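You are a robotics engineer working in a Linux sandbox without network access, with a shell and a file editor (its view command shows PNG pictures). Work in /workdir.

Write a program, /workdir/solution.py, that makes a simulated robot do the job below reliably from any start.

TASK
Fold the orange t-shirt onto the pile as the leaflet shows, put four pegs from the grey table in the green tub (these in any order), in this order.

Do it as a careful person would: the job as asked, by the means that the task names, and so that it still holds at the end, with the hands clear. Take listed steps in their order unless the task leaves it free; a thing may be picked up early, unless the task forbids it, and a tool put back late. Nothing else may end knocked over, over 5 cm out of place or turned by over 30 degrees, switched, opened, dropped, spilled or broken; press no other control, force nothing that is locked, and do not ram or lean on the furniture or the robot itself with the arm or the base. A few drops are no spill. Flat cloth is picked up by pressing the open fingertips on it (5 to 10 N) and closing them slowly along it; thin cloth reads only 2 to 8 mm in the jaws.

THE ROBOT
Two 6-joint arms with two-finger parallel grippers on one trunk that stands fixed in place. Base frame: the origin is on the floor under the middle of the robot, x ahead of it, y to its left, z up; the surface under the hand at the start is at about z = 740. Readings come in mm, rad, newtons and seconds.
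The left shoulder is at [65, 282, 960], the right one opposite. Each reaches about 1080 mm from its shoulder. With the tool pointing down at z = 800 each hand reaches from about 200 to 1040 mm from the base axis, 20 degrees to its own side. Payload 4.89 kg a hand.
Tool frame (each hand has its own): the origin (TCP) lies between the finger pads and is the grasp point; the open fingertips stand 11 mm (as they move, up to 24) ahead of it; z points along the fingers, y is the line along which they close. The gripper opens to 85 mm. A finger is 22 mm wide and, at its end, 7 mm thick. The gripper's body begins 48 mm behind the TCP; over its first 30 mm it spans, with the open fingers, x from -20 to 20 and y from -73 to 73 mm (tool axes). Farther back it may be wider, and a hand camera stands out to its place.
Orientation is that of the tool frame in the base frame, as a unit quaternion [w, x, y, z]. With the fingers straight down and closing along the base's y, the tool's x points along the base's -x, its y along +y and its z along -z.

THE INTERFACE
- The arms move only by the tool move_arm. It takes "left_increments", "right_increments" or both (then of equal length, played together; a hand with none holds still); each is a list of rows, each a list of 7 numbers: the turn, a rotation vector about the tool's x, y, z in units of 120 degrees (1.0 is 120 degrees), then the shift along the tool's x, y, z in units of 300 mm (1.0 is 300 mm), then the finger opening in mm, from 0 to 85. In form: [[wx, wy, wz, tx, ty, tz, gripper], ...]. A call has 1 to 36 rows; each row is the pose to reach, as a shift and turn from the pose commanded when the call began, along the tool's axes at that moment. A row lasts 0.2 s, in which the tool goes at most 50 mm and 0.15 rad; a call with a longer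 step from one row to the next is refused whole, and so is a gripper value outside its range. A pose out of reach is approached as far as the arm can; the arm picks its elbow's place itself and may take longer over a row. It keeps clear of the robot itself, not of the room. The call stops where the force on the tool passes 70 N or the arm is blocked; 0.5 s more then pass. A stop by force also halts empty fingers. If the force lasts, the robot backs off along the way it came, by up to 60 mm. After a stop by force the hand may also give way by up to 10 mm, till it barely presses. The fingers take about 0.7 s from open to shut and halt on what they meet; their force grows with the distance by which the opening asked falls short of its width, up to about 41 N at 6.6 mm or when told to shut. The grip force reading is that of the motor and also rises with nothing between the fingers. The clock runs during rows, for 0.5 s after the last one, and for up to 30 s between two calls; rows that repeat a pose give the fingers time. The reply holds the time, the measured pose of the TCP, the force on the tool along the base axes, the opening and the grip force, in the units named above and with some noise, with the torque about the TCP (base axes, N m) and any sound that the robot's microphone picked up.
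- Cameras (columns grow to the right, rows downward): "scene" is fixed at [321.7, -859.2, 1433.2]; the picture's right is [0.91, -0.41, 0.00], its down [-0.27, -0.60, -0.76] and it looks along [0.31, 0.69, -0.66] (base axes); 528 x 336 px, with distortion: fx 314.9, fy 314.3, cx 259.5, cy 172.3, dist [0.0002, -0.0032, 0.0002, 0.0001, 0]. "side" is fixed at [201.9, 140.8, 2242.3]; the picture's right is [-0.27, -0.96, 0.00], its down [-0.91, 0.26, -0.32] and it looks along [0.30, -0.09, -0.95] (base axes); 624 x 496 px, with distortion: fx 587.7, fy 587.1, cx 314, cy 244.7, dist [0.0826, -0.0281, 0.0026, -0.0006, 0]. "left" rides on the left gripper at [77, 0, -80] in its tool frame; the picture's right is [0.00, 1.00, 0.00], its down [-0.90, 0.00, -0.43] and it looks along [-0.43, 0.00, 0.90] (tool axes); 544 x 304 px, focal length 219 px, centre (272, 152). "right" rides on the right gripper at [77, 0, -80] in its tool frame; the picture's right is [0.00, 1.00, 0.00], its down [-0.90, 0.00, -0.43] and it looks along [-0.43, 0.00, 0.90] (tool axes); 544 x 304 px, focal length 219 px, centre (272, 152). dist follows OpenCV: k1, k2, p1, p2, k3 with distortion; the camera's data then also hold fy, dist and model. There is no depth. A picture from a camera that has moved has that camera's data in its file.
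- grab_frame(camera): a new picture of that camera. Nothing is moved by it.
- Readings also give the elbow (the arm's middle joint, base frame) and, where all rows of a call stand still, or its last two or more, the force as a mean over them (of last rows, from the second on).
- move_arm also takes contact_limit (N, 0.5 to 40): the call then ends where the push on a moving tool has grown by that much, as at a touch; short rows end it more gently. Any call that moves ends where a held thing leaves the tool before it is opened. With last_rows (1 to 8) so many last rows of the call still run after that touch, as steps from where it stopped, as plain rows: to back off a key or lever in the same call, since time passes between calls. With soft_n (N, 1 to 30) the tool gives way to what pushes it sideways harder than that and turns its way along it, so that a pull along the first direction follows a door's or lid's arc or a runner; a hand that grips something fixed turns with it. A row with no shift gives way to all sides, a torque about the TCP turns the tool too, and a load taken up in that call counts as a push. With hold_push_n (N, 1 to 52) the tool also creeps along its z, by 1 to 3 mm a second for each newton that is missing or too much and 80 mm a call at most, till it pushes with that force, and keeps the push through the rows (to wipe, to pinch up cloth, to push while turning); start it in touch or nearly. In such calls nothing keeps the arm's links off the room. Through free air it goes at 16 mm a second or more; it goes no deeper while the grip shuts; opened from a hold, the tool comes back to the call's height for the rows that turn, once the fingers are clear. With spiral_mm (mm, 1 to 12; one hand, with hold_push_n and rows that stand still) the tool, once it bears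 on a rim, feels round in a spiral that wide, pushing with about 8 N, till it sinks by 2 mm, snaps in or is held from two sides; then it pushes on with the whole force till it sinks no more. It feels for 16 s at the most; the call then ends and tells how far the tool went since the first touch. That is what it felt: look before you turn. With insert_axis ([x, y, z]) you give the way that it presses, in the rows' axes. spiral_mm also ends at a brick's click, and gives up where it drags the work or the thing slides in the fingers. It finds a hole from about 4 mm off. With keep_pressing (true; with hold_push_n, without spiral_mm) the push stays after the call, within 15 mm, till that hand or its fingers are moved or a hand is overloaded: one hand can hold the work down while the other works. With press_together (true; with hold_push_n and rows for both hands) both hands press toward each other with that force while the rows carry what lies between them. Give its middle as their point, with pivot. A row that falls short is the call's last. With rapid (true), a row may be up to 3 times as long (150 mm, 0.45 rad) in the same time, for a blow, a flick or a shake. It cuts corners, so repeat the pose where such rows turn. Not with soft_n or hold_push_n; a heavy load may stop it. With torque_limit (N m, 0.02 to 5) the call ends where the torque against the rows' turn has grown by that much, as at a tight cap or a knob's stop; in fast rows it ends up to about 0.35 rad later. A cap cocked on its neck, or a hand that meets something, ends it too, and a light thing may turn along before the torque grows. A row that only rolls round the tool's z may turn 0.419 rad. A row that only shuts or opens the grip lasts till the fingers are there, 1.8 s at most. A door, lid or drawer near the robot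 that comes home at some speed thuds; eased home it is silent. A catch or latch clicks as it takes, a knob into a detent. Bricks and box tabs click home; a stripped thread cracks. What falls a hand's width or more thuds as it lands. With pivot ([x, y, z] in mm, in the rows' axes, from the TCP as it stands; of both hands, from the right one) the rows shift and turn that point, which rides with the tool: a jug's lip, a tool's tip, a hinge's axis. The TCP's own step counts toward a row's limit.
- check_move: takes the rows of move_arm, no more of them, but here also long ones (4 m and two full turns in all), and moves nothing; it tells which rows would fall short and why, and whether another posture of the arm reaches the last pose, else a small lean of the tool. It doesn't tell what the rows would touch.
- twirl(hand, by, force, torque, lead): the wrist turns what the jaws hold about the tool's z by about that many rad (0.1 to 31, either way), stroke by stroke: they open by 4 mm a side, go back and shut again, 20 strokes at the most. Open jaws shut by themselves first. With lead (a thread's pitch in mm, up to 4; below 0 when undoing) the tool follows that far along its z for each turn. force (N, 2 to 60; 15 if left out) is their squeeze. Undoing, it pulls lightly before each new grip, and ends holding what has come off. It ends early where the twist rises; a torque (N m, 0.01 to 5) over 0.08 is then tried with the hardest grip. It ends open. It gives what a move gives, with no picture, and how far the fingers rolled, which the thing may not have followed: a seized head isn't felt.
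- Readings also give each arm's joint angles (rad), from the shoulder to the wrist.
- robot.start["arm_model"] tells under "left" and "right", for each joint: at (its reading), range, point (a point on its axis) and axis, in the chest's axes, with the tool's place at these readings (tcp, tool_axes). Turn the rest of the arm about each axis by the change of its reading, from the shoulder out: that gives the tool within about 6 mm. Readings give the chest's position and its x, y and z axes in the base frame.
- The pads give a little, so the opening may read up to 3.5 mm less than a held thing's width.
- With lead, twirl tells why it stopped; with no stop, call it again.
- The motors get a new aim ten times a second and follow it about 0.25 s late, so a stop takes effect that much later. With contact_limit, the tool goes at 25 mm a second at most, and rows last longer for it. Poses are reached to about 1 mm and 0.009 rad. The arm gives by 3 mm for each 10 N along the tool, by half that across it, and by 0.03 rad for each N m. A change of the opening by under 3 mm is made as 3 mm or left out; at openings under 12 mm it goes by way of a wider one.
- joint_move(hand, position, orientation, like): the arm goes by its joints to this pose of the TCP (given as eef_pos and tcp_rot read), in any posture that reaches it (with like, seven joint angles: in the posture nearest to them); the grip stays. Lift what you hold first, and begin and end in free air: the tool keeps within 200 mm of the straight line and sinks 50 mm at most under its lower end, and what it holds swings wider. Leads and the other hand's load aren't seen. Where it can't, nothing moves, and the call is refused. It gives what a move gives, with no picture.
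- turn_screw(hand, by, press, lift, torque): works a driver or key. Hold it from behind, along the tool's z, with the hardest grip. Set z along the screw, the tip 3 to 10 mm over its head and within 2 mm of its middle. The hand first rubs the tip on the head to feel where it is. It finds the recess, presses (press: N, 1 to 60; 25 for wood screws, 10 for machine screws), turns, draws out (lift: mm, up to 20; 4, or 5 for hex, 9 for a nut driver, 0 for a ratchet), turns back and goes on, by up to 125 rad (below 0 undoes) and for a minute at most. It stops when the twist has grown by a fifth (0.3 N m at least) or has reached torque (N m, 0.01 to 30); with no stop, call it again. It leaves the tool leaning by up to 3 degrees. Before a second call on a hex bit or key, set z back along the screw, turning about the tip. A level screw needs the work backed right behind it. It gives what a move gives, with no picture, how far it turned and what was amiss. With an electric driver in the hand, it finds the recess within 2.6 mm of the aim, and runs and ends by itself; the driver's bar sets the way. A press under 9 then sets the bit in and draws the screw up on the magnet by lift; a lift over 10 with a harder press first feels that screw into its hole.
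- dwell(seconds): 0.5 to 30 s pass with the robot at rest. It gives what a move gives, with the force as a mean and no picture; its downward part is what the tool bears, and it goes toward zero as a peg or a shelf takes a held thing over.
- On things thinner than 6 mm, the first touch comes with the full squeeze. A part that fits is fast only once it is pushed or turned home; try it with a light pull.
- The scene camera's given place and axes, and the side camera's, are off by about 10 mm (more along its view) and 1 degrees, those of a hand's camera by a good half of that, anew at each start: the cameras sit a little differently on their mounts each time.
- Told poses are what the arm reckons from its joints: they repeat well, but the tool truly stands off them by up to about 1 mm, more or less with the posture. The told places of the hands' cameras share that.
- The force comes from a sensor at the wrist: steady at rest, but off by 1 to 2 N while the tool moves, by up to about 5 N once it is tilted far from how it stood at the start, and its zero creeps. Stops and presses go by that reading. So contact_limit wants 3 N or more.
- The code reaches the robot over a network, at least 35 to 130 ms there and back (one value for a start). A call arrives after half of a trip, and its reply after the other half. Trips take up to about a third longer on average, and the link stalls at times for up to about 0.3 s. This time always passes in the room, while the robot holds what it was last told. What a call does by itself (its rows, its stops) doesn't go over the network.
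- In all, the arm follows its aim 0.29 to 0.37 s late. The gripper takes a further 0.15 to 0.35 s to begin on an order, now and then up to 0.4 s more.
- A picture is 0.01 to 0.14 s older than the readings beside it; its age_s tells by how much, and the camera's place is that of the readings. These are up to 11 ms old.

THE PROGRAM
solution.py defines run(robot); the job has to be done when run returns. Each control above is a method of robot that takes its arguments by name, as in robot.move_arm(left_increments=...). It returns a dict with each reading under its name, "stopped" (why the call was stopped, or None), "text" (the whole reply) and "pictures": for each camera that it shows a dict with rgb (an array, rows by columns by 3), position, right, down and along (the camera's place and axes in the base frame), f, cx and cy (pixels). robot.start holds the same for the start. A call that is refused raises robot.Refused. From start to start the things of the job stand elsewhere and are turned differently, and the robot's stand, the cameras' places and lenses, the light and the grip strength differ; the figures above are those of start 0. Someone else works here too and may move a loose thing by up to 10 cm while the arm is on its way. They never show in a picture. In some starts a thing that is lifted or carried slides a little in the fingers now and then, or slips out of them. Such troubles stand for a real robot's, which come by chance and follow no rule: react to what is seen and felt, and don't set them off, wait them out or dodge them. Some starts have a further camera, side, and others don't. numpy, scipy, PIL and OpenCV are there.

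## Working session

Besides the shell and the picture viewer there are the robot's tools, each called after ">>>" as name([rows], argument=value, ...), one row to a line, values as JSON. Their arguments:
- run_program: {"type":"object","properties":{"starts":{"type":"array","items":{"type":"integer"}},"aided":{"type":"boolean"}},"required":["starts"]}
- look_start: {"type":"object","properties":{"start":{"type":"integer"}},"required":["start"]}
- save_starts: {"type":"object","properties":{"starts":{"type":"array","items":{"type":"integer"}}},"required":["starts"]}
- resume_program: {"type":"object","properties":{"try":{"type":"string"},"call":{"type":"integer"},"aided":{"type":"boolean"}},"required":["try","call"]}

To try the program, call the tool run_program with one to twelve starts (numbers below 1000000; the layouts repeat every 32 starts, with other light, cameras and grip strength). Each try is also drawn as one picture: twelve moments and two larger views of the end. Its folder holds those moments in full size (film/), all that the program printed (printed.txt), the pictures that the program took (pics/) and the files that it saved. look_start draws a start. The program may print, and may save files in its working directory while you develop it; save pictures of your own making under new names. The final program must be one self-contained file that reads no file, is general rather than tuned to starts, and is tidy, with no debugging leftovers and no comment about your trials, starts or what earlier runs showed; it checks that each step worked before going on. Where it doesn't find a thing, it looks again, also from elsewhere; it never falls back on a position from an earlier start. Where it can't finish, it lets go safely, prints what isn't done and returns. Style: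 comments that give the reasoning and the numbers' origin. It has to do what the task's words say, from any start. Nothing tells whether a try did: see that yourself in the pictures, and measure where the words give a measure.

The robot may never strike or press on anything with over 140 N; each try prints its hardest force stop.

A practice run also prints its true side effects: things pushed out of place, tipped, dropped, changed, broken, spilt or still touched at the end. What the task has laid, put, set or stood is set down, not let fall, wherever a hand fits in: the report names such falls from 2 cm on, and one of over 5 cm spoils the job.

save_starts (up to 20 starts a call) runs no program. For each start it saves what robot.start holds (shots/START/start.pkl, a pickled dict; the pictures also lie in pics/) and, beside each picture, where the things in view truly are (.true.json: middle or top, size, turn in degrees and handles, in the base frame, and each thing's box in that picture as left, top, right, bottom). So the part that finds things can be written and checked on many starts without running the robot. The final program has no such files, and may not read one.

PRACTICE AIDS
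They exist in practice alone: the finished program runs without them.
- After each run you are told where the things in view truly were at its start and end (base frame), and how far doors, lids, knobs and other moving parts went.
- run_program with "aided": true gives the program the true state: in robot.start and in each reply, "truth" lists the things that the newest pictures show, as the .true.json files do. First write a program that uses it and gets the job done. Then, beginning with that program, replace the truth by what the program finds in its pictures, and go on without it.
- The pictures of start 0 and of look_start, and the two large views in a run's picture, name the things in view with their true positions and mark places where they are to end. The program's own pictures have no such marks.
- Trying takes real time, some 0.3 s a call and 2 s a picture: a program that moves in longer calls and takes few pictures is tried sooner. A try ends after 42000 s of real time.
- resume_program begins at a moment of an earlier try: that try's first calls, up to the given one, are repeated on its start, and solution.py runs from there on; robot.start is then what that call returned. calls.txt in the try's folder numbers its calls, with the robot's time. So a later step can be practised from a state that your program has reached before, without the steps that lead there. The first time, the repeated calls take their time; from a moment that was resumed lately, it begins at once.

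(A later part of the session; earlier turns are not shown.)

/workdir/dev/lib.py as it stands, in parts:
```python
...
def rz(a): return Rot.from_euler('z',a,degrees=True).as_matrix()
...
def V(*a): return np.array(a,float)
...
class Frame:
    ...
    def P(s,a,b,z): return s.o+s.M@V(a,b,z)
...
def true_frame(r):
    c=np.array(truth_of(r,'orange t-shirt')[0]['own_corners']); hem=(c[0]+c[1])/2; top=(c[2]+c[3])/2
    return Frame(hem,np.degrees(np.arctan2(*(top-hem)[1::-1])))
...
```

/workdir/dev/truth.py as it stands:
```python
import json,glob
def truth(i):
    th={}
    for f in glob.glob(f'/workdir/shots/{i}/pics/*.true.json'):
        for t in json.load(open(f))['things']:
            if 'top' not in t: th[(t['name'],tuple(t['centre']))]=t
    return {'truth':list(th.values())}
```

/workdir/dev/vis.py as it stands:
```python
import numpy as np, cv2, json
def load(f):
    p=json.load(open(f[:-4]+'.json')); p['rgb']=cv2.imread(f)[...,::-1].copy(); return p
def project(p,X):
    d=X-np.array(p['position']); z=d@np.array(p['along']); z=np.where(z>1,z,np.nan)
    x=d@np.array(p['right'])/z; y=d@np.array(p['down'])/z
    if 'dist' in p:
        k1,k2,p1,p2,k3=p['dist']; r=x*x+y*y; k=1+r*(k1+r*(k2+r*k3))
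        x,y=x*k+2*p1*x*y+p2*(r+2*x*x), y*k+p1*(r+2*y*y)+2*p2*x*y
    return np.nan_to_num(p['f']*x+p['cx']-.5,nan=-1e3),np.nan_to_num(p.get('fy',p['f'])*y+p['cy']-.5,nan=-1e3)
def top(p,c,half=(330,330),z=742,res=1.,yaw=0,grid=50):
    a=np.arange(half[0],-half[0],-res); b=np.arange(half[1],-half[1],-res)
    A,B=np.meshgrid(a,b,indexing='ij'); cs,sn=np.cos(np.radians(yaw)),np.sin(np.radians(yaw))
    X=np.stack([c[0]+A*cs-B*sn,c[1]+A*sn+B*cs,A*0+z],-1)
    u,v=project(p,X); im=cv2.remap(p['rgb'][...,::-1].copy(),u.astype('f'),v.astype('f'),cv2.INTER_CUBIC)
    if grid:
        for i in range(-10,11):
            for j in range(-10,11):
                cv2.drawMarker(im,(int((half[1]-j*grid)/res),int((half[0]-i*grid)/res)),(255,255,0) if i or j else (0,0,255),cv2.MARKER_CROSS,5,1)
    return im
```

>>> run_program(starts=[1,10,25,3,23,19,6,13,21,8,11,15], aided=true)

```text
start 1: the program ran to its end; ended at 32 s after 24 calls; force stops 0; side effects: none; picture: runs/009_start1/film.png
truly, at the start (base frame, mm): orange t-shirt middle [521.0, -130.0, 742.0], its own corners (two of the hem, then the upper outer ends) [[281.0, 24.0, 742.0], [299.0, -308.0, 742.0], [649.0, -376.0, 743.0], [623.0, 128.0, 743.0]], the middle of its top edge [724.0, -119.0, 742.0], 100% lying open; peg middle [504.0, 470.0, 748.0], turned -23.0 degrees; green tub top [462.0, 285.0, 743.0], turned 52.0 degrees; peg middle [759.0, 192.0, 748.0], turned 170.0 degrees; peg middle [945.0, -542.0, 748.0], turned -14.0 degrees; peg middle [706.0, -484.0, 748.0], turned -162.0 degrees; green tub middle [462.0, 285.0, 767.0], turned 52.0 degrees; folded t-shirt middle [422.0, -546.0, 771.0], turned -81.0 degrees; folded t-shirt middle [424.0, -549.0, 750.0], turned -84.0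 degrees
truly, at the end (base frame, mm): orange t-shirt middle [486.0, -140.0, 745.0], its own corners (two of the hem, then the upper outer ends) [[690.0, 35.0, 759.0], [722.0, -280.0, 753.0], [412.0, -349.0, 741.0], [370.0, 44.0, 742.0]], the middle of its top edge [284.0, -156.0, 747.0], 92% lying open; peg middle [504.0, 470.0, 748.0], turned -23.0 degrees; green tub top [462.0, 285.0, 743.0], turned 52.0 degrees; peg middle [759.0, 192.0, 748.0], turned 170.0 degrees; peg middle [945.0, -542.0, 748.0], turned -14.0 degrees; peg middle [706.0, -484.0, 748.0], turned -162.0 degrees; folded t-shirt middle [422.0, -546.0, 771.0], turned -81.0 degrees; folded t-shirt middle [424.0, -549.0, 750.0], turned -84.0 degrees; green tub middle [462.0, 285.0, 767.0], turned 52.0 degrees
1 A
[approach] l w31.7 g0.1 r w31.7 g0.1 
    ["right hand out of reach, approached as far as the arm can: row 2 (row 2: the arm would meet the robot's body; short by 22.0 mm and 0.0 rad)"]
[pinch] l w2.9 g7.8 r w4.8 g4.1 
773.0 [[690.0, 35.0, 759.0], [722.0, -280.0, 753.0], [412.0, -349.0, 741.0], [370.0, 44.0, 742.0]] [284.0, -156.0, 747.0]

start 10: the program ran to its end; ended at 33 s after 24 calls; force stops 0; side effects: none; picture: runs/009_start10/film.png
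truly, at the start (base frame, mm): orange t-shirt middle [671.0, -30.0, 742.0], its own corners (two of the hem, then the upper outer ends) [[431.0, 124.0, 742.0], [449.0, -208.0, 742.0], [799.0, -276.0, 743.0], [773.0, 228.0, 743.0]], the middle of its top edge [874.0, -19.0, 742.0], 100% lying open; peg middle [964.0, -315.0, 748.0], turned -115.0 degrees; green tub top [563.0, 263.0, 743.0], turned -76.0 degrees; peg middle [1008.0, -525.0, 748.0], turned -19.0 degrees; peg middle [636.0, 533.0, 748.0], turned 83.0 degrees; peg middle [915.0, 406.0, 748.0], turned 169.0 degrees; green tub middle [563.0, 263.0, 767.0], turned -76.0 degrees; folded t-shirt middle [585.0, -415.0, 771.0], turned -100.0 degrees; folded t-shirt middle [582.0, -428.0, 750.0], turned -102.0 degrees
truly, at the end (base frame, mm): orange t-shirt middle [643.0, -58.0, 746.0], its own corners (two of the hem, then the upper outer ends) [[856.0, 118.0, 754.0], [876.0, -205.0, 754.0], [562.0, -256.0, 743.0], [550.0, 112.0, 741.0]], the middle of its top edge [438.0, -70.0, 742.0], 93% lying open; peg middle [964.0, -315.0, 748.0], turned -115.0 degrees; green tub top [563.0, 263.0, 743.0], turned -76.0 degrees; peg middle [1008.0, -525.0, 748.0], turned -19.0 degrees; peg middle [636.0, 533.0, 748.0], turned 83.0 degrees; peg middle [915.0, 406.0, 748.0], turned 169.0 degrees; folded t-shirt middle [585.0, -415.0, 771.0], turned -100.0 degrees; folded t-shirt middle [582.0, -428.0, 750.0], turned -102.0 degrees; green tub middle [563.0, 263.0, 767.0], turned -76.0 degrees
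10 A
[pinch] l w3.2 g42.6 r w3.2 g42.4 
778.0 [[856.0, 118.0, 754.0], [876.0, -205.0, 754.0], [562.0, -256.0, 743.0], [550.0, 112.0, 741.0]] [438.0, -70.0, 742.0]

start 25: the program ran to its end; ended at 33 s after 24 calls; force stops 0; side effects: none; picture: runs/009_start25/film.png
truly, at the start (base frame, mm): orange t-shirt middle [519.0, 101.0, 742.0], its own corners (two of the hem, then the upper outer ends) [[287.0, 267.0, 742.0], [288.0, -66.0, 742.0], [635.0, -151.0, 743.0], [633.0, 354.0, 743.0]], the middle of its top edge [722.0, 102.0, 742.0], 100% lying open; peg middle [780.0, -234.0, 748.0], turned 121.0 degrees; green tub top [413.0, 579.0, 743.0], turned -139.0 degrees; peg middle [631.0, 466.0, 748.0], turned -34.0 degrees; peg middle [888.0, 523.0, 748.0], turned 144.0 degrees; peg middle [565.0, -552.0, 748.0], turned -5.0 degrees; green tub middle [413.0, 579.0, 767.0], turned -139.0 degrees; folded t-shirt middle [479.0, -364.0, 771.0], turned -78.0 degrees; folded t-shirt middle [482.0, -366.0, 750.0], turned -81.0 degrees; leaflet middle [888.0, 109.0, 873.0], turned -77.0 degrees
truly, at the end (base frame, mm): orange t-shirt middle [483.0, 100.0, 745.0], its own corners (two of the hem, then the upper outer ends) [[707.0, 263.0, 755.0], [708.0, -59.0, 755.0], [375.0, -121.0, 742.0], [360.0, 302.0, 747.0]], the middle of its top edge [294.0, 96.0, 747.0], 97% lying open; peg middle [780.0, -234.0, 748.0], turned 121.0 degrees; green tub top [413.0, 579.0, 743.0], turned -139.0 degrees; peg middle [631.0, 466.0, 748.0], turned -34.0 degrees; peg middle [888.0, 523.0, 748.0], turned 144.0 degrees; peg middle [565.0, -552.0, 748.0], turned -5.0 degrees; folded t-shirt middle [479.0, -364.0, 771.0], turned -78.0 degrees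; folded t-shirt middle [482.0, -366.0, 750.0], turned -81.0 degrees
25 A
[pinch] l w4.5 g6.8 r w4.5 g5.4 
774.0 [[707.0, 263.0, 755.0], [708.0, -59.0, 755.0], [375.0, -121.0, 742.0], [360.0, 302.0, 747.0]] [294.0, 96.0, 747.0]

start 3: the program ran to its end; ended at 32 s after 24 calls; force stops 0; side effects: none; picture: runs/009_start3/film.png
truly, at the start (base frame, mm): orange t-shirt middle [644.0, 5.0, 742.0], its own corners (two of the hem, then the upper outer ends) [[404.0, 159.0, 742.0], [422.0, -173.0, 742.0], [772.0, -241.0, 743.0], [745.0, 263.0, 743.0]], the middle of its top edge [847.0, 16.0, 742.0], 100% lying open; peg middle [852.0, -422.0, 748.0], turned -173.0 degrees; green tub top [529.0, 382.0, 743.0], turned -109.0 degrees; peg middle [719.0, 437.0, 748.0], turned -140.0 degrees; peg middle [856.0, -342.0, 748.0], turned 127.0 degrees; peg middle [954.0, 420.0, 748.0], turned 95.0 degrees; green tub middle [529.0, 382.0, 767.0], turned -109.0 degrees; folded t-shirt middle [578.0, -411.0, 771.0], turned -92.0 degrees; folded t-shirt middle [576.0, -422.0, 750.0], turned -95.0 degrees
truly, at the end (base frame, mm): orange t-shirt middle [611.0, -3.0, 745.0], its own corners (two of the hem, then the upper outer ends) [[817.0, 170.0, 753.0], [846.0, -142.0, 755.0], [495.0, -225.0, 744.0], [464.0, 161.0, 755.0]], the middle of its top edge [416.0, -12.0, 746.0], 92% lying open; peg middle [852.0, -422.0, 748.0], turned -173.0 degrees; green tub top [529.0, 382.0, 743.0], turned -109.0 degrees; peg middle [719.0, 437.0, 748.0], turned -140.0 degrees; peg middle [856.0, -342.0, 748.0], turned 127.0 degrees; peg middle [954.0, 420.0, 748.0], turned 95.0 degrees; folded t-shirt middle [578.0, -411.0, 771.0], turned -92.0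 degrees; folded t-shirt middle [576.0, -422.0, 750.0], turned -95.0 degrees; green tub middle [529.0, 382.0, 767.0], turned -109.0 degrees
3 B
[pinch] l w2.2 g37.5 r w4.8 g7.1 
772.0 [[817.0, 170.0, 753.0], [846.0, -142.0, 755.0], [495.0, -225.0, 744.0], [464.0, 161.0, 755.0]] [416.0, -12.0, 746.0]

start 23: the program ran to its end; ended at 32 s after 24 calls; force stops 0; side effects: none; picture: runs/009_start23/film.png
truly, at the start (base frame, mm): orange t-shirt middle [721.0, 70.0, 742.0], its own corners (two of the hem, then the upper outer ends) [[481.0, 224.0, 742.0], [499.0, -108.0, 742.0], [849.0, -176.0, 743.0], [823.0, 328.0, 743.0]], the middle of its top edge [924.0, 81.0, 742.0], 100% lying open; peg middle [611.0, -505.0, 748.0], turned 95.0 degrees; green tub top [646.0, 367.0, 743.0], turned -180.0 degrees; peg middle [906.0, 432.0, 748.0], turned -71.0 degrees; peg middle [947.0, -468.0, 748.0], turned -116.0 degrees; peg middle [734.0, 639.0, 748.0], turned 8.0 degrees; green tub middle [646.0, 367.0, 767.0], turned -180.0 degrees; folded t-shirt middle [647.0, -308.0, 771.0], turned -85.0 degrees; folded t-shirt middle [649.0, -314.0, 750.0], turned -88.0 degrees
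truly, at the end (base frame, mm): orange t-shirt middle [693.0, 43.0, 745.0], its own corners (two of the hem, then the upper outer ends) [[904.0, 225.0, 752.0], [927.0, -91.0, 759.0], [649.0, -166.0, 741.0], [574.0, 248.0, 743.0]], the middle of its top edge [490.0, 22.0, 742.0], 95% lying open; peg middle [611.0, -505.0, 748.0], turned 95.0 degrees; green tub top [646.0, 367.0, 743.0], turned -180.0 degrees; peg middle [906.0, 432.0, 748.0], turned -71.0 degrees; peg middle [947.0, -468.0, 748.0], turned -116.0 degrees; peg middle [734.0, 639.0, 748.0], turned 8.0 degrees; folded t-shirt middle [647.0, -308.0, 771.0], turned -85.0 degrees; folded t-shirt middle [649.0, -314.0, 750.0], turned -88.0 degrees; green tub middle [646.0, 367.0, 767.0], turned -180.0 degrees
23 B
[pinch] l w4.8 g5.1 r w3.2 g34.2 
774.0 [[904.0, 225.0, 752.0], [927.0, -91.0, 759.0], [649.0, -166.0, 741.0], [574.0, 248.0, 743.0]] [490.0, 22.0, 742.0]

start 19: the program ran to its end; ended at 31 s after 24 calls; force stops 0; side effects: none; picture: runs/009_start19/film.png
truly, at the start (base frame, mm): orange t-shirt middle [603.0, 28.0, 742.0], its own corners (two of the hem, then the upper outer ends) [[365.0, 185.0, 742.0], [379.0, -148.0, 742.0], [728.0, -219.0, 743.0], [707.0, 285.0, 743.0]], the middle of its top edge [806.0, 37.0, 742.0], 100% lying open; peg middle [514.0, -556.0, 748.0], turned -49.0 degrees; green tub top [498.0, 394.0, 743.0], turned -125.0 degrees; peg middle [970.0, -511.0, 748.0], turned 8.0 degrees; peg middle [982.0, 395.0, 748.0], turned 135.0 degrees; peg middle [747.0, 420.0, 748.0], turned 161.0 degrees; folded t-shirt middle [568.0, -348.0, 771.0], turned -85.0 degrees; folded t-shirt middle [570.0, -353.0, 750.0], turned -88.0 degrees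; green tub middle [498.0, 394.0, 767.0], turned -125.0 degrees
truly, at the end (base frame, mm): orange t-shirt middle [570.0, 26.0, 745.0], its own corners (two of the hem, then the upper outer ends) [[788.0, 201.0, 754.0], [803.0, -123.0, 754.0], [455.0, -190.0, 743.0], [423.0, 219.0, 745.0]], the middle of its top edge [378.0, 16.0, 747.0], 95% lying open; peg middle [514.0, -556.0, 748.0], turned -49.0 degrees; green tub top [498.0, 394.0, 743.0], turned -125.0 degrees; peg middle [970.0, -511.0, 748.0], turned 8.0 degrees; peg middle [982.0, 395.0, 748.0], turned 135.0 degrees; peg middle [747.0, 420.0, 748.0], turned 161.0 degrees; folded t-shirt middle [568.0, -348.0, 771.0], turned -85.0 degrees; folded t-shirt middle [570.0, -353.0, 750.0], turned -88.0 degrees; green tub middle [498.0, 394.0, 767.0], turned -125.0 degrees
19 B
[pinch] l w3.6 g27.5 r w3.6 g28.1 
769.0 [[788.0, 201.0, 754.0], [803.0, -123.0, 754.0], [455.0, -190.0, 743.0], [423.0, 219.0, 745.0]] [378.0, 16.0, 747.0]

start 6: the program ran to its end; ended at 33 s after 24 calls; force stops 0; side effects: none; picture: runs/009_start6/film.png
truly, at the start (base frame, mm): orange t-shirt middle [464.0, -46.0, 742.0], its own corners (two of the hem, then the upper outer ends) [[225.0, 110.0, 742.0], [240.0, -223.0, 742.0], [590.0, -293.0, 743.0], [567.0, 211.0, 743.0]], the middle of its top edge [667.0, -37.0, 742.0], 100% lying open; peg middle [654.0, 418.0, 748.0], turned 80.0 degrees; green tub top [398.0, 266.0, 743.0], turned -28.0 degrees; peg middle [937.0, -401.0, 748.0], turned -169.0 degrees; peg middle [938.0, 291.0, 748.0], turned -10.0 degrees; peg middle [795.0, -419.0, 748.0], turned -122.0 degrees; folded t-shirt middle [418.0, -466.0, 771.0], turned -82.0 degrees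; folded t-shirt middle [420.0, -469.0, 750.0], turned -84.0 degrees; green tub middle [398.0, 266.0, 767.0], turned -28.0 degrees; leaflet middle [809.0, -69.0, 873.0], turned -89.0 degrees
truly, at the end (base frame, mm): orange t-shirt middle [427.0, -47.0, 745.0], its own corners (two of the hem, then the upper outer ends) [[638.0, 123.0, 756.0], [645.0, -190.0, 755.0], [327.0, -207.0, 741.0], [322.0, 95.0, 741.0]], the middle of its top edge [238.0, -57.0, 748.0], 95% lying open; peg middle [654.0, 418.0, 748.0], turned 80.0 degrees; green tub top [398.0, 266.0, 743.0], turned -28.0 degrees; peg middle [937.0, -401.0, 748.0], turned -169.0 degrees; peg middle [938.0, 291.0, 748.0], turned -10.0 degrees; peg middle [795.0, -419.0, 748.0], turned -122.0 degrees; folded t-shirt middle [418.0, -466.0, 771.0], turned -82.0 degrees; folded t-shirt middle [420.0, -469.0, 750.0], turned -84.0 degrees; green tub middle [398.0, 266.0, 767.0], turned -28.0 degrees
6 C
[pinch] l w2.9 g11.1 r w2.9 g17.4 
767.0 [[638.0, 123.0, 756.0], [645.0, -190.0, 755.0], [327.0, -207.0, 741.0], [322.0, 95.0, 741.0]] [238.0, -57.0, 748.0]

start 13: the program ran to its end; ended at 32 s after 24 calls; force stops 0; side effects: none; picture: runs/009_start13/film.png
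truly, at the start (base frame, mm): orange t-shirt middle [571.0, 20.0, 742.0], its own corners (two of the hem, then the upper outer ends) [[331.0, 174.0, 742.0], [349.0, -158.0, 742.0], [699.0, -226.0, 743.0], [673.0, 278.0, 743.0]], the middle of its top edge [774.0, 31.0, 742.0], 100% lying open; peg middle [981.0, -454.0, 748.0], turned -80.0 degrees; green tub top [436.0, 488.0, 743.0], turned 0.0 degrees; peg middle [735.0, -471.0, 748.0], turned -120.0 degrees; peg middle [920.0, 512.0, 748.0], turned 15.0 degrees; peg middle [659.0, 381.0, 748.0], turned -31.0 degrees; folded t-shirt middle [534.0, -349.0, 771.0], turned -85.0 degrees; folded t-shirt middle [536.0, -355.0, 750.0], turned -88.0 degrees; green tub middle [436.0, 488.0, 767.0], turned 0.0 degrees
truly, at the end (base frame, mm): orange t-shirt middle [534.0, 19.0, 744.0], its own corners (two of the hem, then the upper outer ends) [[750.0, 194.0, 754.0], [767.0, -129.0, 754.0], [446.0, -148.0, 741.0], [429.0, 163.0, 741.0]], the middle of its top edge [332.0, 8.0, 747.0], 97% lying open; peg middle [981.0, -454.0, 748.0], turned -80.0 degrees; green tub top [436.0, 488.0, 743.0], turned 0.0 degrees; peg middle [735.0, -471.0, 748.0], turned -120.0 degrees; peg middle [920.0, 512.0, 748.0], turned 15.0 degrees; peg middle [659.0, 381.0, 748.0], turned -31.0 degrees; folded t-shirt middle [534.0, -349.0, 771.0], turned -85.0 degrees; folded t-shirt middle [536.0, -355.0, 750.0], turned -88.0 degrees
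13 C
[pinch] l w3.6 g29.3 r w4.4 g5.5 
765.0 [[750.0, 194.0, 754.0], [767.0, -129.0, 754.0], [446.0, -148.0, 741.0], [429.0, 163.0, 741.0]] [332.0, 8.0, 747.0]

start 21: the program ran to its end; ended at 33 s after 24 calls; force stops 0; side effects: none; picture: runs/009_start21/film.png
truly, at the start (base frame, mm): orange t-shirt middle [736.0, 44.0, 742.0], its own corners (two of the hem, then the upper outer ends) [[498.0, 200.0, 742.0], [512.0, -132.0, 742.0], [862.0, -203.0, 743.0], [840.0, 301.0, 743.0]], the middle of its top edge [939.0, 53.0, 742.0], 100% lying open; peg middle [842.0, 459.0, 748.0], turned 52.0 degrees; green tub top [618.0, 379.0, 743.0], turned 67.0 degrees; peg middle [927.0, -435.0, 748.0], turned 101.0 degrees; peg middle [825.0, -461.0, 748.0], turned -83.0 degrees; peg middle [945.0, 382.0, 748.0], turned -87.0 degrees; folded t-shirt middle [616.0, -357.0, 771.0], turned -86.0 degrees; folded t-shirt middle [618.0, -363.0, 750.0], turned -88.0 degrees; green tub middle [618.0, 379.0, 767.0], turned 67.0 degrees
truly, at the end (base frame, mm): orange t-shirt middle [717.0, 42.0, 745.0], its own corners (two of the hem, then the upper outer ends) [[919.0, 211.0, 753.0], [940.0, -108.0, 751.0], [621.0, -125.0, 741.0], [609.0, 202.0, 741.0]], the middle of its top edge [516.0, 33.0, 744.0], 93% lying open; peg middle [842.0, 459.0, 748.0], turned 52.0 degrees; green tub top [618.0, 379.0, 743.0], turned 67.0 degrees; peg middle [927.0, -435.0, 748.0], turned 101.0 degrees; peg middle [825.0, -461.0, 748.0], turned -83.0 degrees; peg middle [945.0, 382.0, 748.0], turned -87.0 degrees; folded t-shirt middle [616.0, -357.0, 771.0], turned -86.0 degrees; folded t-shirt middle [618.0, -363.0, 750.0], turned -88.0 degrees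; green tub middle [618.0, 379.0, 767.0], turned 67.0 degrees
21 C
[pinch] l w2.8 g11.2 r w3.2 g31.9 
766.0 [[919.0, 211.0, 753.0], [940.0, -108.0, 751.0], [621.0, -125.0, 741.0], [609.0, 202.0, 741.0]] [516.0, 33.0, 744.0]

start 8: the program ran to its end; ended at 31 s after 23 calls; force stops 0; side effects: none; picture: runs/009_start8/film.png
truly, at the start (base frame, mm): orange t-shirt middle [604.0, -5.0, 742.0], its own corners (two of the hem, then the upper outer ends) [[364.0, 150.0, 742.0], [381.0, -183.0, 742.0], [731.0, -251.0, 743.0], [706.0, 253.0, 743.0]], the middle of its top edge [807.0, 5.0, 742.0], 100% lying open; peg middle [932.0, -349.0, 748.0], turned -156.0 degrees; green tub top [497.0, 339.0, 743.0], turned -161.0 degrees; peg middle [1030.0, 251.0, 748.0], turned -153.0 degrees; peg middle [833.0, -508.0, 748.0], turned -121.0 degrees; peg middle [806.0, 350.0, 748.0], turned -86.0 degrees; green tub middle [497.0, 339.0, 767.0], turned -161.0 degrees; folded t-shirt middle [536.0, -444.0, 771.0], turned -98.0 degrees; folded t-shirt middle [533.0, -458.0, 750.0], turned -101.0 degrees
truly, at the end (base frame, mm): orange t-shirt middle [568.0, -27.0, 742.0], its own corners (two of the hem, then the upper outer ends) [[786.0, 147.0, 754.0], [806.0, -176.0, 752.0], [466.0, -280.0, 743.0], [439.0, 214.0, 743.0]], the middle of its top edge [366.0, -37.0, 742.0], 100% lying open; peg middle [932.0, -349.0, 748.0], turned -156.0 degrees; green tub top [497.0, 339.0, 743.0], turned -161.0 degrees; peg middle [1030.0, 251.0, 748.0], turned -153.0 degrees; peg middle [833.0, -508.0, 748.0], turned -121.0 degrees; peg middle [806.0, 350.0, 748.0], turned -86.0 degrees; folded t-shirt middle [536.0, -444.0, 771.0], turned -98.0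 degrees; folded t-shirt middle [533.0, -458.0, 750.0], turned -101.0 degrees; green tub middle [497.0, 339.0, 767.0], turned -161.0 degrees
8 D
[pinch] l w4.1 g16.8 r w3.6 g26.0 
756.0 [[786.0, 147.0, 754.0], [806.0, -176.0, 752.0], [466.0, -280.0, 743.0], [439.0, 214.0, 743.0]] [366.0, -37.0, 742.0]

start 11: the program crashed; ended at 11 s after 14 calls; force stops 0; side effects: none; picture: runs/009_start11/film.png
truly, at the start (base frame, mm): orange t-shirt middle [471.0, -229.0, 742.0], its own corners (two of the hem, then the upper outer ends) [[231.0, -75.0, 742.0], [249.0, -408.0, 742.0], [600.0, -474.0, 743.0], [571.0, 30.0, 743.0]], the middle of its top edge [674.0, -217.0, 742.0], 100% lying open; peg middle [885.0, 85.0, 748.0], turned -156.0 degrees; green tub top [447.0, 183.0, 743.0], turned 159.0 degrees; peg middle [314.0, 230.0, 748.0], turned 101.0 degrees; peg middle [761.0, -797.0, 748.0], turned -109.0 degrees; peg middle [642.0, -804.0, 748.0], turned 70.0 degrees; folded t-shirt middle [376.0, -688.0, 771.0], turned -102.0 degrees; green tub middle [447.0, 183.0, 767.0], turned 159.0 degrees; leaflet middle [831.0, -287.0, 873.0], turned -81.0 degrees; folded t-shirt middle [372.0, -700.0, 750.0], turned -104.0 degrees
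truly, at the end (base frame, mm): orange t-shirt middle [471.0, -229.0, 742.0], its own corners (two of the hem, then the upper outer ends) [[231.0, -75.0, 742.0], [249.0, -408.0, 742.0], [600.0, -474.0, 743.0], [571.0, 30.0, 743.0]], the middle of its top edge [674.0, -217.0, 742.0], 100% lying open; peg middle [885.0, 85.0, 748.0], turned -156.0 degrees; green tub top [447.0, 183.0, 743.0], turned 159.0 degrees; peg middle [314.0, 230.0, 748.0], turned 101.0 degrees; peg middle [761.0, -797.0, 748.0], turned -109.0 degrees; peg middle [642.0, -804.0, 748.0], turned 70.0 degrees; folded t-shirt middle [376.0, -688.0, 771.0], turned -102.0 degrees; folded t-shirt middle [372.0, -700.0, 750.0], turned -104.0 degrees; green tub middle [447.0, 183.0, 767.0], turned 159.0 degrees
11 D
[] l w40.3 g0.0 r w41.1 g0.0 
    ["right hand out of reach, approached as far as the arm can: row 5 (row 5: the arm would meet the robot's body; short by 19.0 mm and 0.14 rad)"]
[approach] l w31.7 g0.1 r w32.0 g0.1 
    ["right hand out of reach, approached as far as the arm can: row 1 (row 1: the arm would meet the robot's body; short by 15.0 mm and 0.087 rad)"]
Traceback (most recent call last):
  File "solution.py", line 183, in run
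    scoop(g,{h:(P(0,S[h]*b,0),-F.u) for h in HANDS},28,32,3)
    ~~~~~^^^^^^^^^^^^^^^^^^^^^^^^^^^^^^^^^^^^^^^^^^^^^^^^^^^
  File "solution.py", line 152, in scoop
    return g.play({h:[pose(h,x,1) for x in [w,w,*np.linspace(w,0,9)[1:],0,0]] for h in spots},hold_push_n=force,tag='pinch')
           ~~~~~~^^^^^^^^^^^^^^^^^^^^^^^^^^^^^^^^^^^^^^^^^^^^^^^^^^^^^^^^^^^^^^^^^^^^^^^^^^^^^^^^^^^^^^^^^^^^^^^^^^^^^^^^^^^
  File "solution.py", line 31, in play
    r=s.robot.move_arm(**{h+'_increments':s.rows(h,p[i:i+size]) for h,p in paths.items()},**kw)
Refused: row 1 steps farther than a row can; nothing moved

start 15: the program ran to its end; ended at 32 s after 23 calls; force stops 0; side effects: none; picture: runs/009_start15/film.png
truly, at the start (base frame, mm): orange t-shirt middle [687.0, -8.0, 742.0], its own corners (two of the hem, then the upper outer ends) [[454.0, 156.0, 742.0], [458.0, -177.0, 742.0], [804.0, -259.0, 743.0], [799.0, 246.0, 743.0]], the middle of its top edge [890.0, -6.0, 742.0], 100% lying open; peg middle [922.0, -498.0, 748.0], turned 34.0 degrees; green tub top [506.0, 473.0, 743.0], turned -96.0 degrees; peg middle [820.0, -415.0, 748.0], turned -21.0 degrees; peg middle [895.0, 439.0, 748.0], turned 16.0 degrees; peg middle [1021.0, 286.0, 748.0], turned -158.0 degrees; folded t-shirt middle [553.0, -340.0, 771.0], turned -88.0 degrees; folded t-shirt middle [553.0, -348.0, 750.0], turned -91.0 degrees; green tub middle [506.0, 473.0, 767.0], turned -96.0 degrees
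truly, at the end (base frame, mm): orange t-shirt middle [649.0, 26.0, 743.0], its own corners (two of the hem, then the upper outer ends) [[868.0, 190.0, 756.0], [879.0, -129.0, 755.0], [540.0, -225.0, 741.0], [532.0, 273.0, 742.0]], the middle of its top edge [447.0, 22.0, 742.0], 100% lying open; peg middle [922.0, -498.0, 748.0], turned 34.0 degrees; green tub top [506.0, 473.0, 743.0], turned -96.0 degrees; peg middle [820.0, -415.0, 748.0], turned -21.0 degrees; peg middle [895.0, 439.0, 748.0], turned 16.0 degrees; peg middle [1021.0, 286.0, 748.0], turned -158.0 degrees; folded t-shirt middle [553.0, -340.0, 771.0], turned -88.0 degrees; folded t-shirt middle [553.0, -348.0, 750.0], turned -91.0 degrees
15 D
[pinch] l w2.9 g12.5 r w3.2 g34.0 
756.0 [[868.0, 190.0, 756.0], [879.0, -129.0, 755.0], [540.0, -225.0, 741.0], [532.0, 273.0, 742.0]] [447.0, 22.0, 742.0]
```

```bash
cd /workdir; cat > dev/tops.py <<'E'
import sys,glob,os; sys.path.insert(0,'dev')
from vis import *
from truth import truth
# usage: tops.py out run cam idx starts...
out,run,cam,idx=sys.argv[1],sys.argv[2],sys.argv[3],int(sys.argv[4]); ims=[]
for s in sys.argv[5:]:
    f=sorted(glob.glob(f'runs/{run}_start{s}/pics/*_{cam}.png'))[idx]; p=load(f)
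    c=[t for t in truth(int(s)%32)['truth'] if t['name']=='orange t-shirt'][0]['centre']; im=top(p,(c[0]-20,c[1]),(270,300),res=1.7,grid=0)
    cv2.putText(im,s,(5,20),0,.7,(0,255,255),2); ims.append(im)
while len(ims)%4: ims.append(ims[0]*0)
cv2.imwrite(out,np.vstack([np.hstack(ims[i:i+4]) for i in range(0,len(ims),4)]))
E
python3 dev/tops.py /tmp/a.png 009 left -1 1 10 25 8 3 23 19 15 6 13 21
```

```text
(no output)
```

View /tmp/a.png

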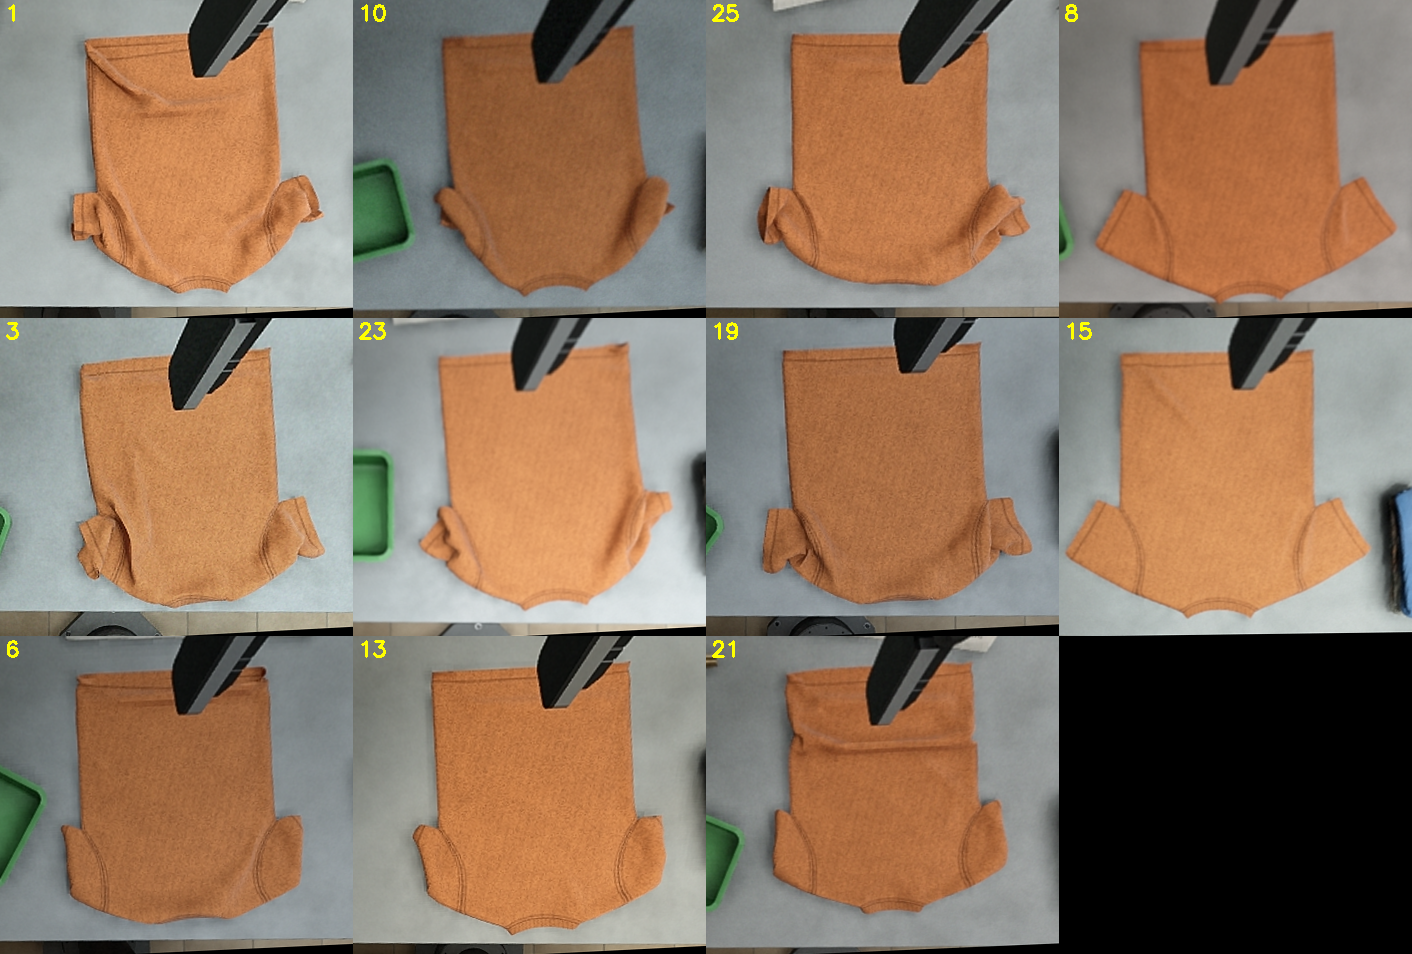

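```bash
cd /workdir; cat > /tmp/c.py <<'E'
import sys; sys.path.insert(0,'dev')
from lib import *
from vis import load,project
from truth import truth
import matplotlib
E
python3 /tmp/c.py 2>&1 | tail -1
cat > /tmp/c.py <<'E'
import sys,glob; sys.path.insert(0,'dev')
from lib import *
from vis import load,project
from truth import truth
res={}
for i in range(32):
    T=truth(i); F=true_frame(T)
    fs=[f'shots/{i}/pics/000_{c}.png' for c in ('left','right','scene','side')]+sorted(glob.glob(f'runs/009_start{i}/pics/*_left.png'))[1:4]+sorted(glob.glob(f'runs/009_start{i}/pics/*_right.png'))[1:4]
    for f in fs:
        p=load(f); im=cv2.GaussianBlur(p['rgb'].astype('f'),(0,0),.8)+6; L=np.log(im); ch=np.stack([L[...,0]-L[...,1],L[...,1]-L[...,2],L.mean(2)],-1)
        m=(np.abs(ch[...,:2])<.2).all(-1)&(im.mean(2)>70); cast=np.median(ch[m],0); res.setdefault('cast',[]).append(cast)
        def samp(name,X,pick=None):
            u,v=project(p,np.array(X)); ok=(u>3)&(v>3)&(u<im.shape[1]-3)&(v<im.shape[0]*.62)
            if ok.all():
                c=ch[v.round().astype(int),u.round().astype(int)]-cast
                res.setdefault(name,[]).append(np.median(c,0) if pick is None else c[np.argsort(c[:,1])[-len(c)//12]])
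        samp('shirt',[F.P(a,b,2) for a in (40,80,120) for b in (-100,0,100)])
        samp('table',[F.P(a,b,0) for a in (20,40) for b in (-200,200)])
        samp('floor',[F.P(a,b,0) for a in (-100,-120) for b in (-300,300,-250)])
        for t in T['truth']:
            c=V(*t['centre'])
            if t['name']=='peg': samp('peg',[c+rz(t['yaw'])@V(a,b,0) for a in (-30,-10,10,30) for b in range(-20,21,4)],1)
            if t['name']=='green tub': samp('tub',[c+V(a,b,20) for a in (-30,0,30) for b in (-30,0,30)])
            if t['name']=='folded t-shirt' and c[2]>760: samp('pile',[c+V(a,b,10) for a in (-30,0,30) for b in (-30,0,30)])
for k,v in res.items(): print(k,len(v),*[np.round(np.percentile(np.array(v)[:,j],[0,5,15,50,85,95,100]),2) for j in range(3)],sep='\n  ')
E
python3 /tmp/c.py
```

```text
ModuleNotFoundError: No module named 'matplotlib'
cast
  200
  [-0.09 -0.08 -0.06 -0.03 -0.    0.01  0.09]
  [-0.04 -0.02 -0.01  0.02  0.07  0.1   0.13]
  [4.56 4.65 4.76 4.94 5.12 5.25 5.34]
tub
  83
  [-0.71 -0.65 -0.61 -0.54 -0.42 -0.33  0.01]
  [-0.09  0.25  0.4   0.48  0.56  0.6   0.63]
  [-1.05 -0.88 -0.73 -0.49 -0.25 -0.12  0.44]
peg
  192
  [-0.66  0.02  0.1   0.16  0.21  0.24  0.47]
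  [-0.12  0.01  0.15  0.25  0.37  0.41  0.72]
  [-1.72 -0.87 -0.67 -0.33  0.07  0.23  0.39]
pile
  66
  [-0.37 -0.36 -0.35 -0.31 -0.21 -0.1   0.01]
  [-0.4  -0.35 -0.31 -0.28 -0.25 -0.1  -0.04]
  [-0.41 -0.29 -0.27 -0.18  0.08  0.21  0.5 ]
shirt
  77
  [0.01 0.33 0.38 0.44 0.5  0.52 0.56]
  [0.03 0.27 0.32 0.43 0.48 0.51 0.53]
  [-0.76 -0.31 -0.25 -0.11  0.05  0.16  0.3 ]
table
  56
  [-0.09 -0.02 -0.01  0.    0.01  0.06  0.16]
  [-0.1  -0.09 -0.07 -0.01 -0.    0.    0.09]
  [-0.59 -0.02  0.04  0.16  0.3   0.35  0.49]
floor
  23
  [-0.26  0.    0.03  0.12  0.14  0.19  0.24]
  [-0.17 -0.05 -0.01  0.1   0.16  0.17  0.17]
  [-1.53 -1.15 -0.53 -0.14  0.11  0.16  0.17]
```

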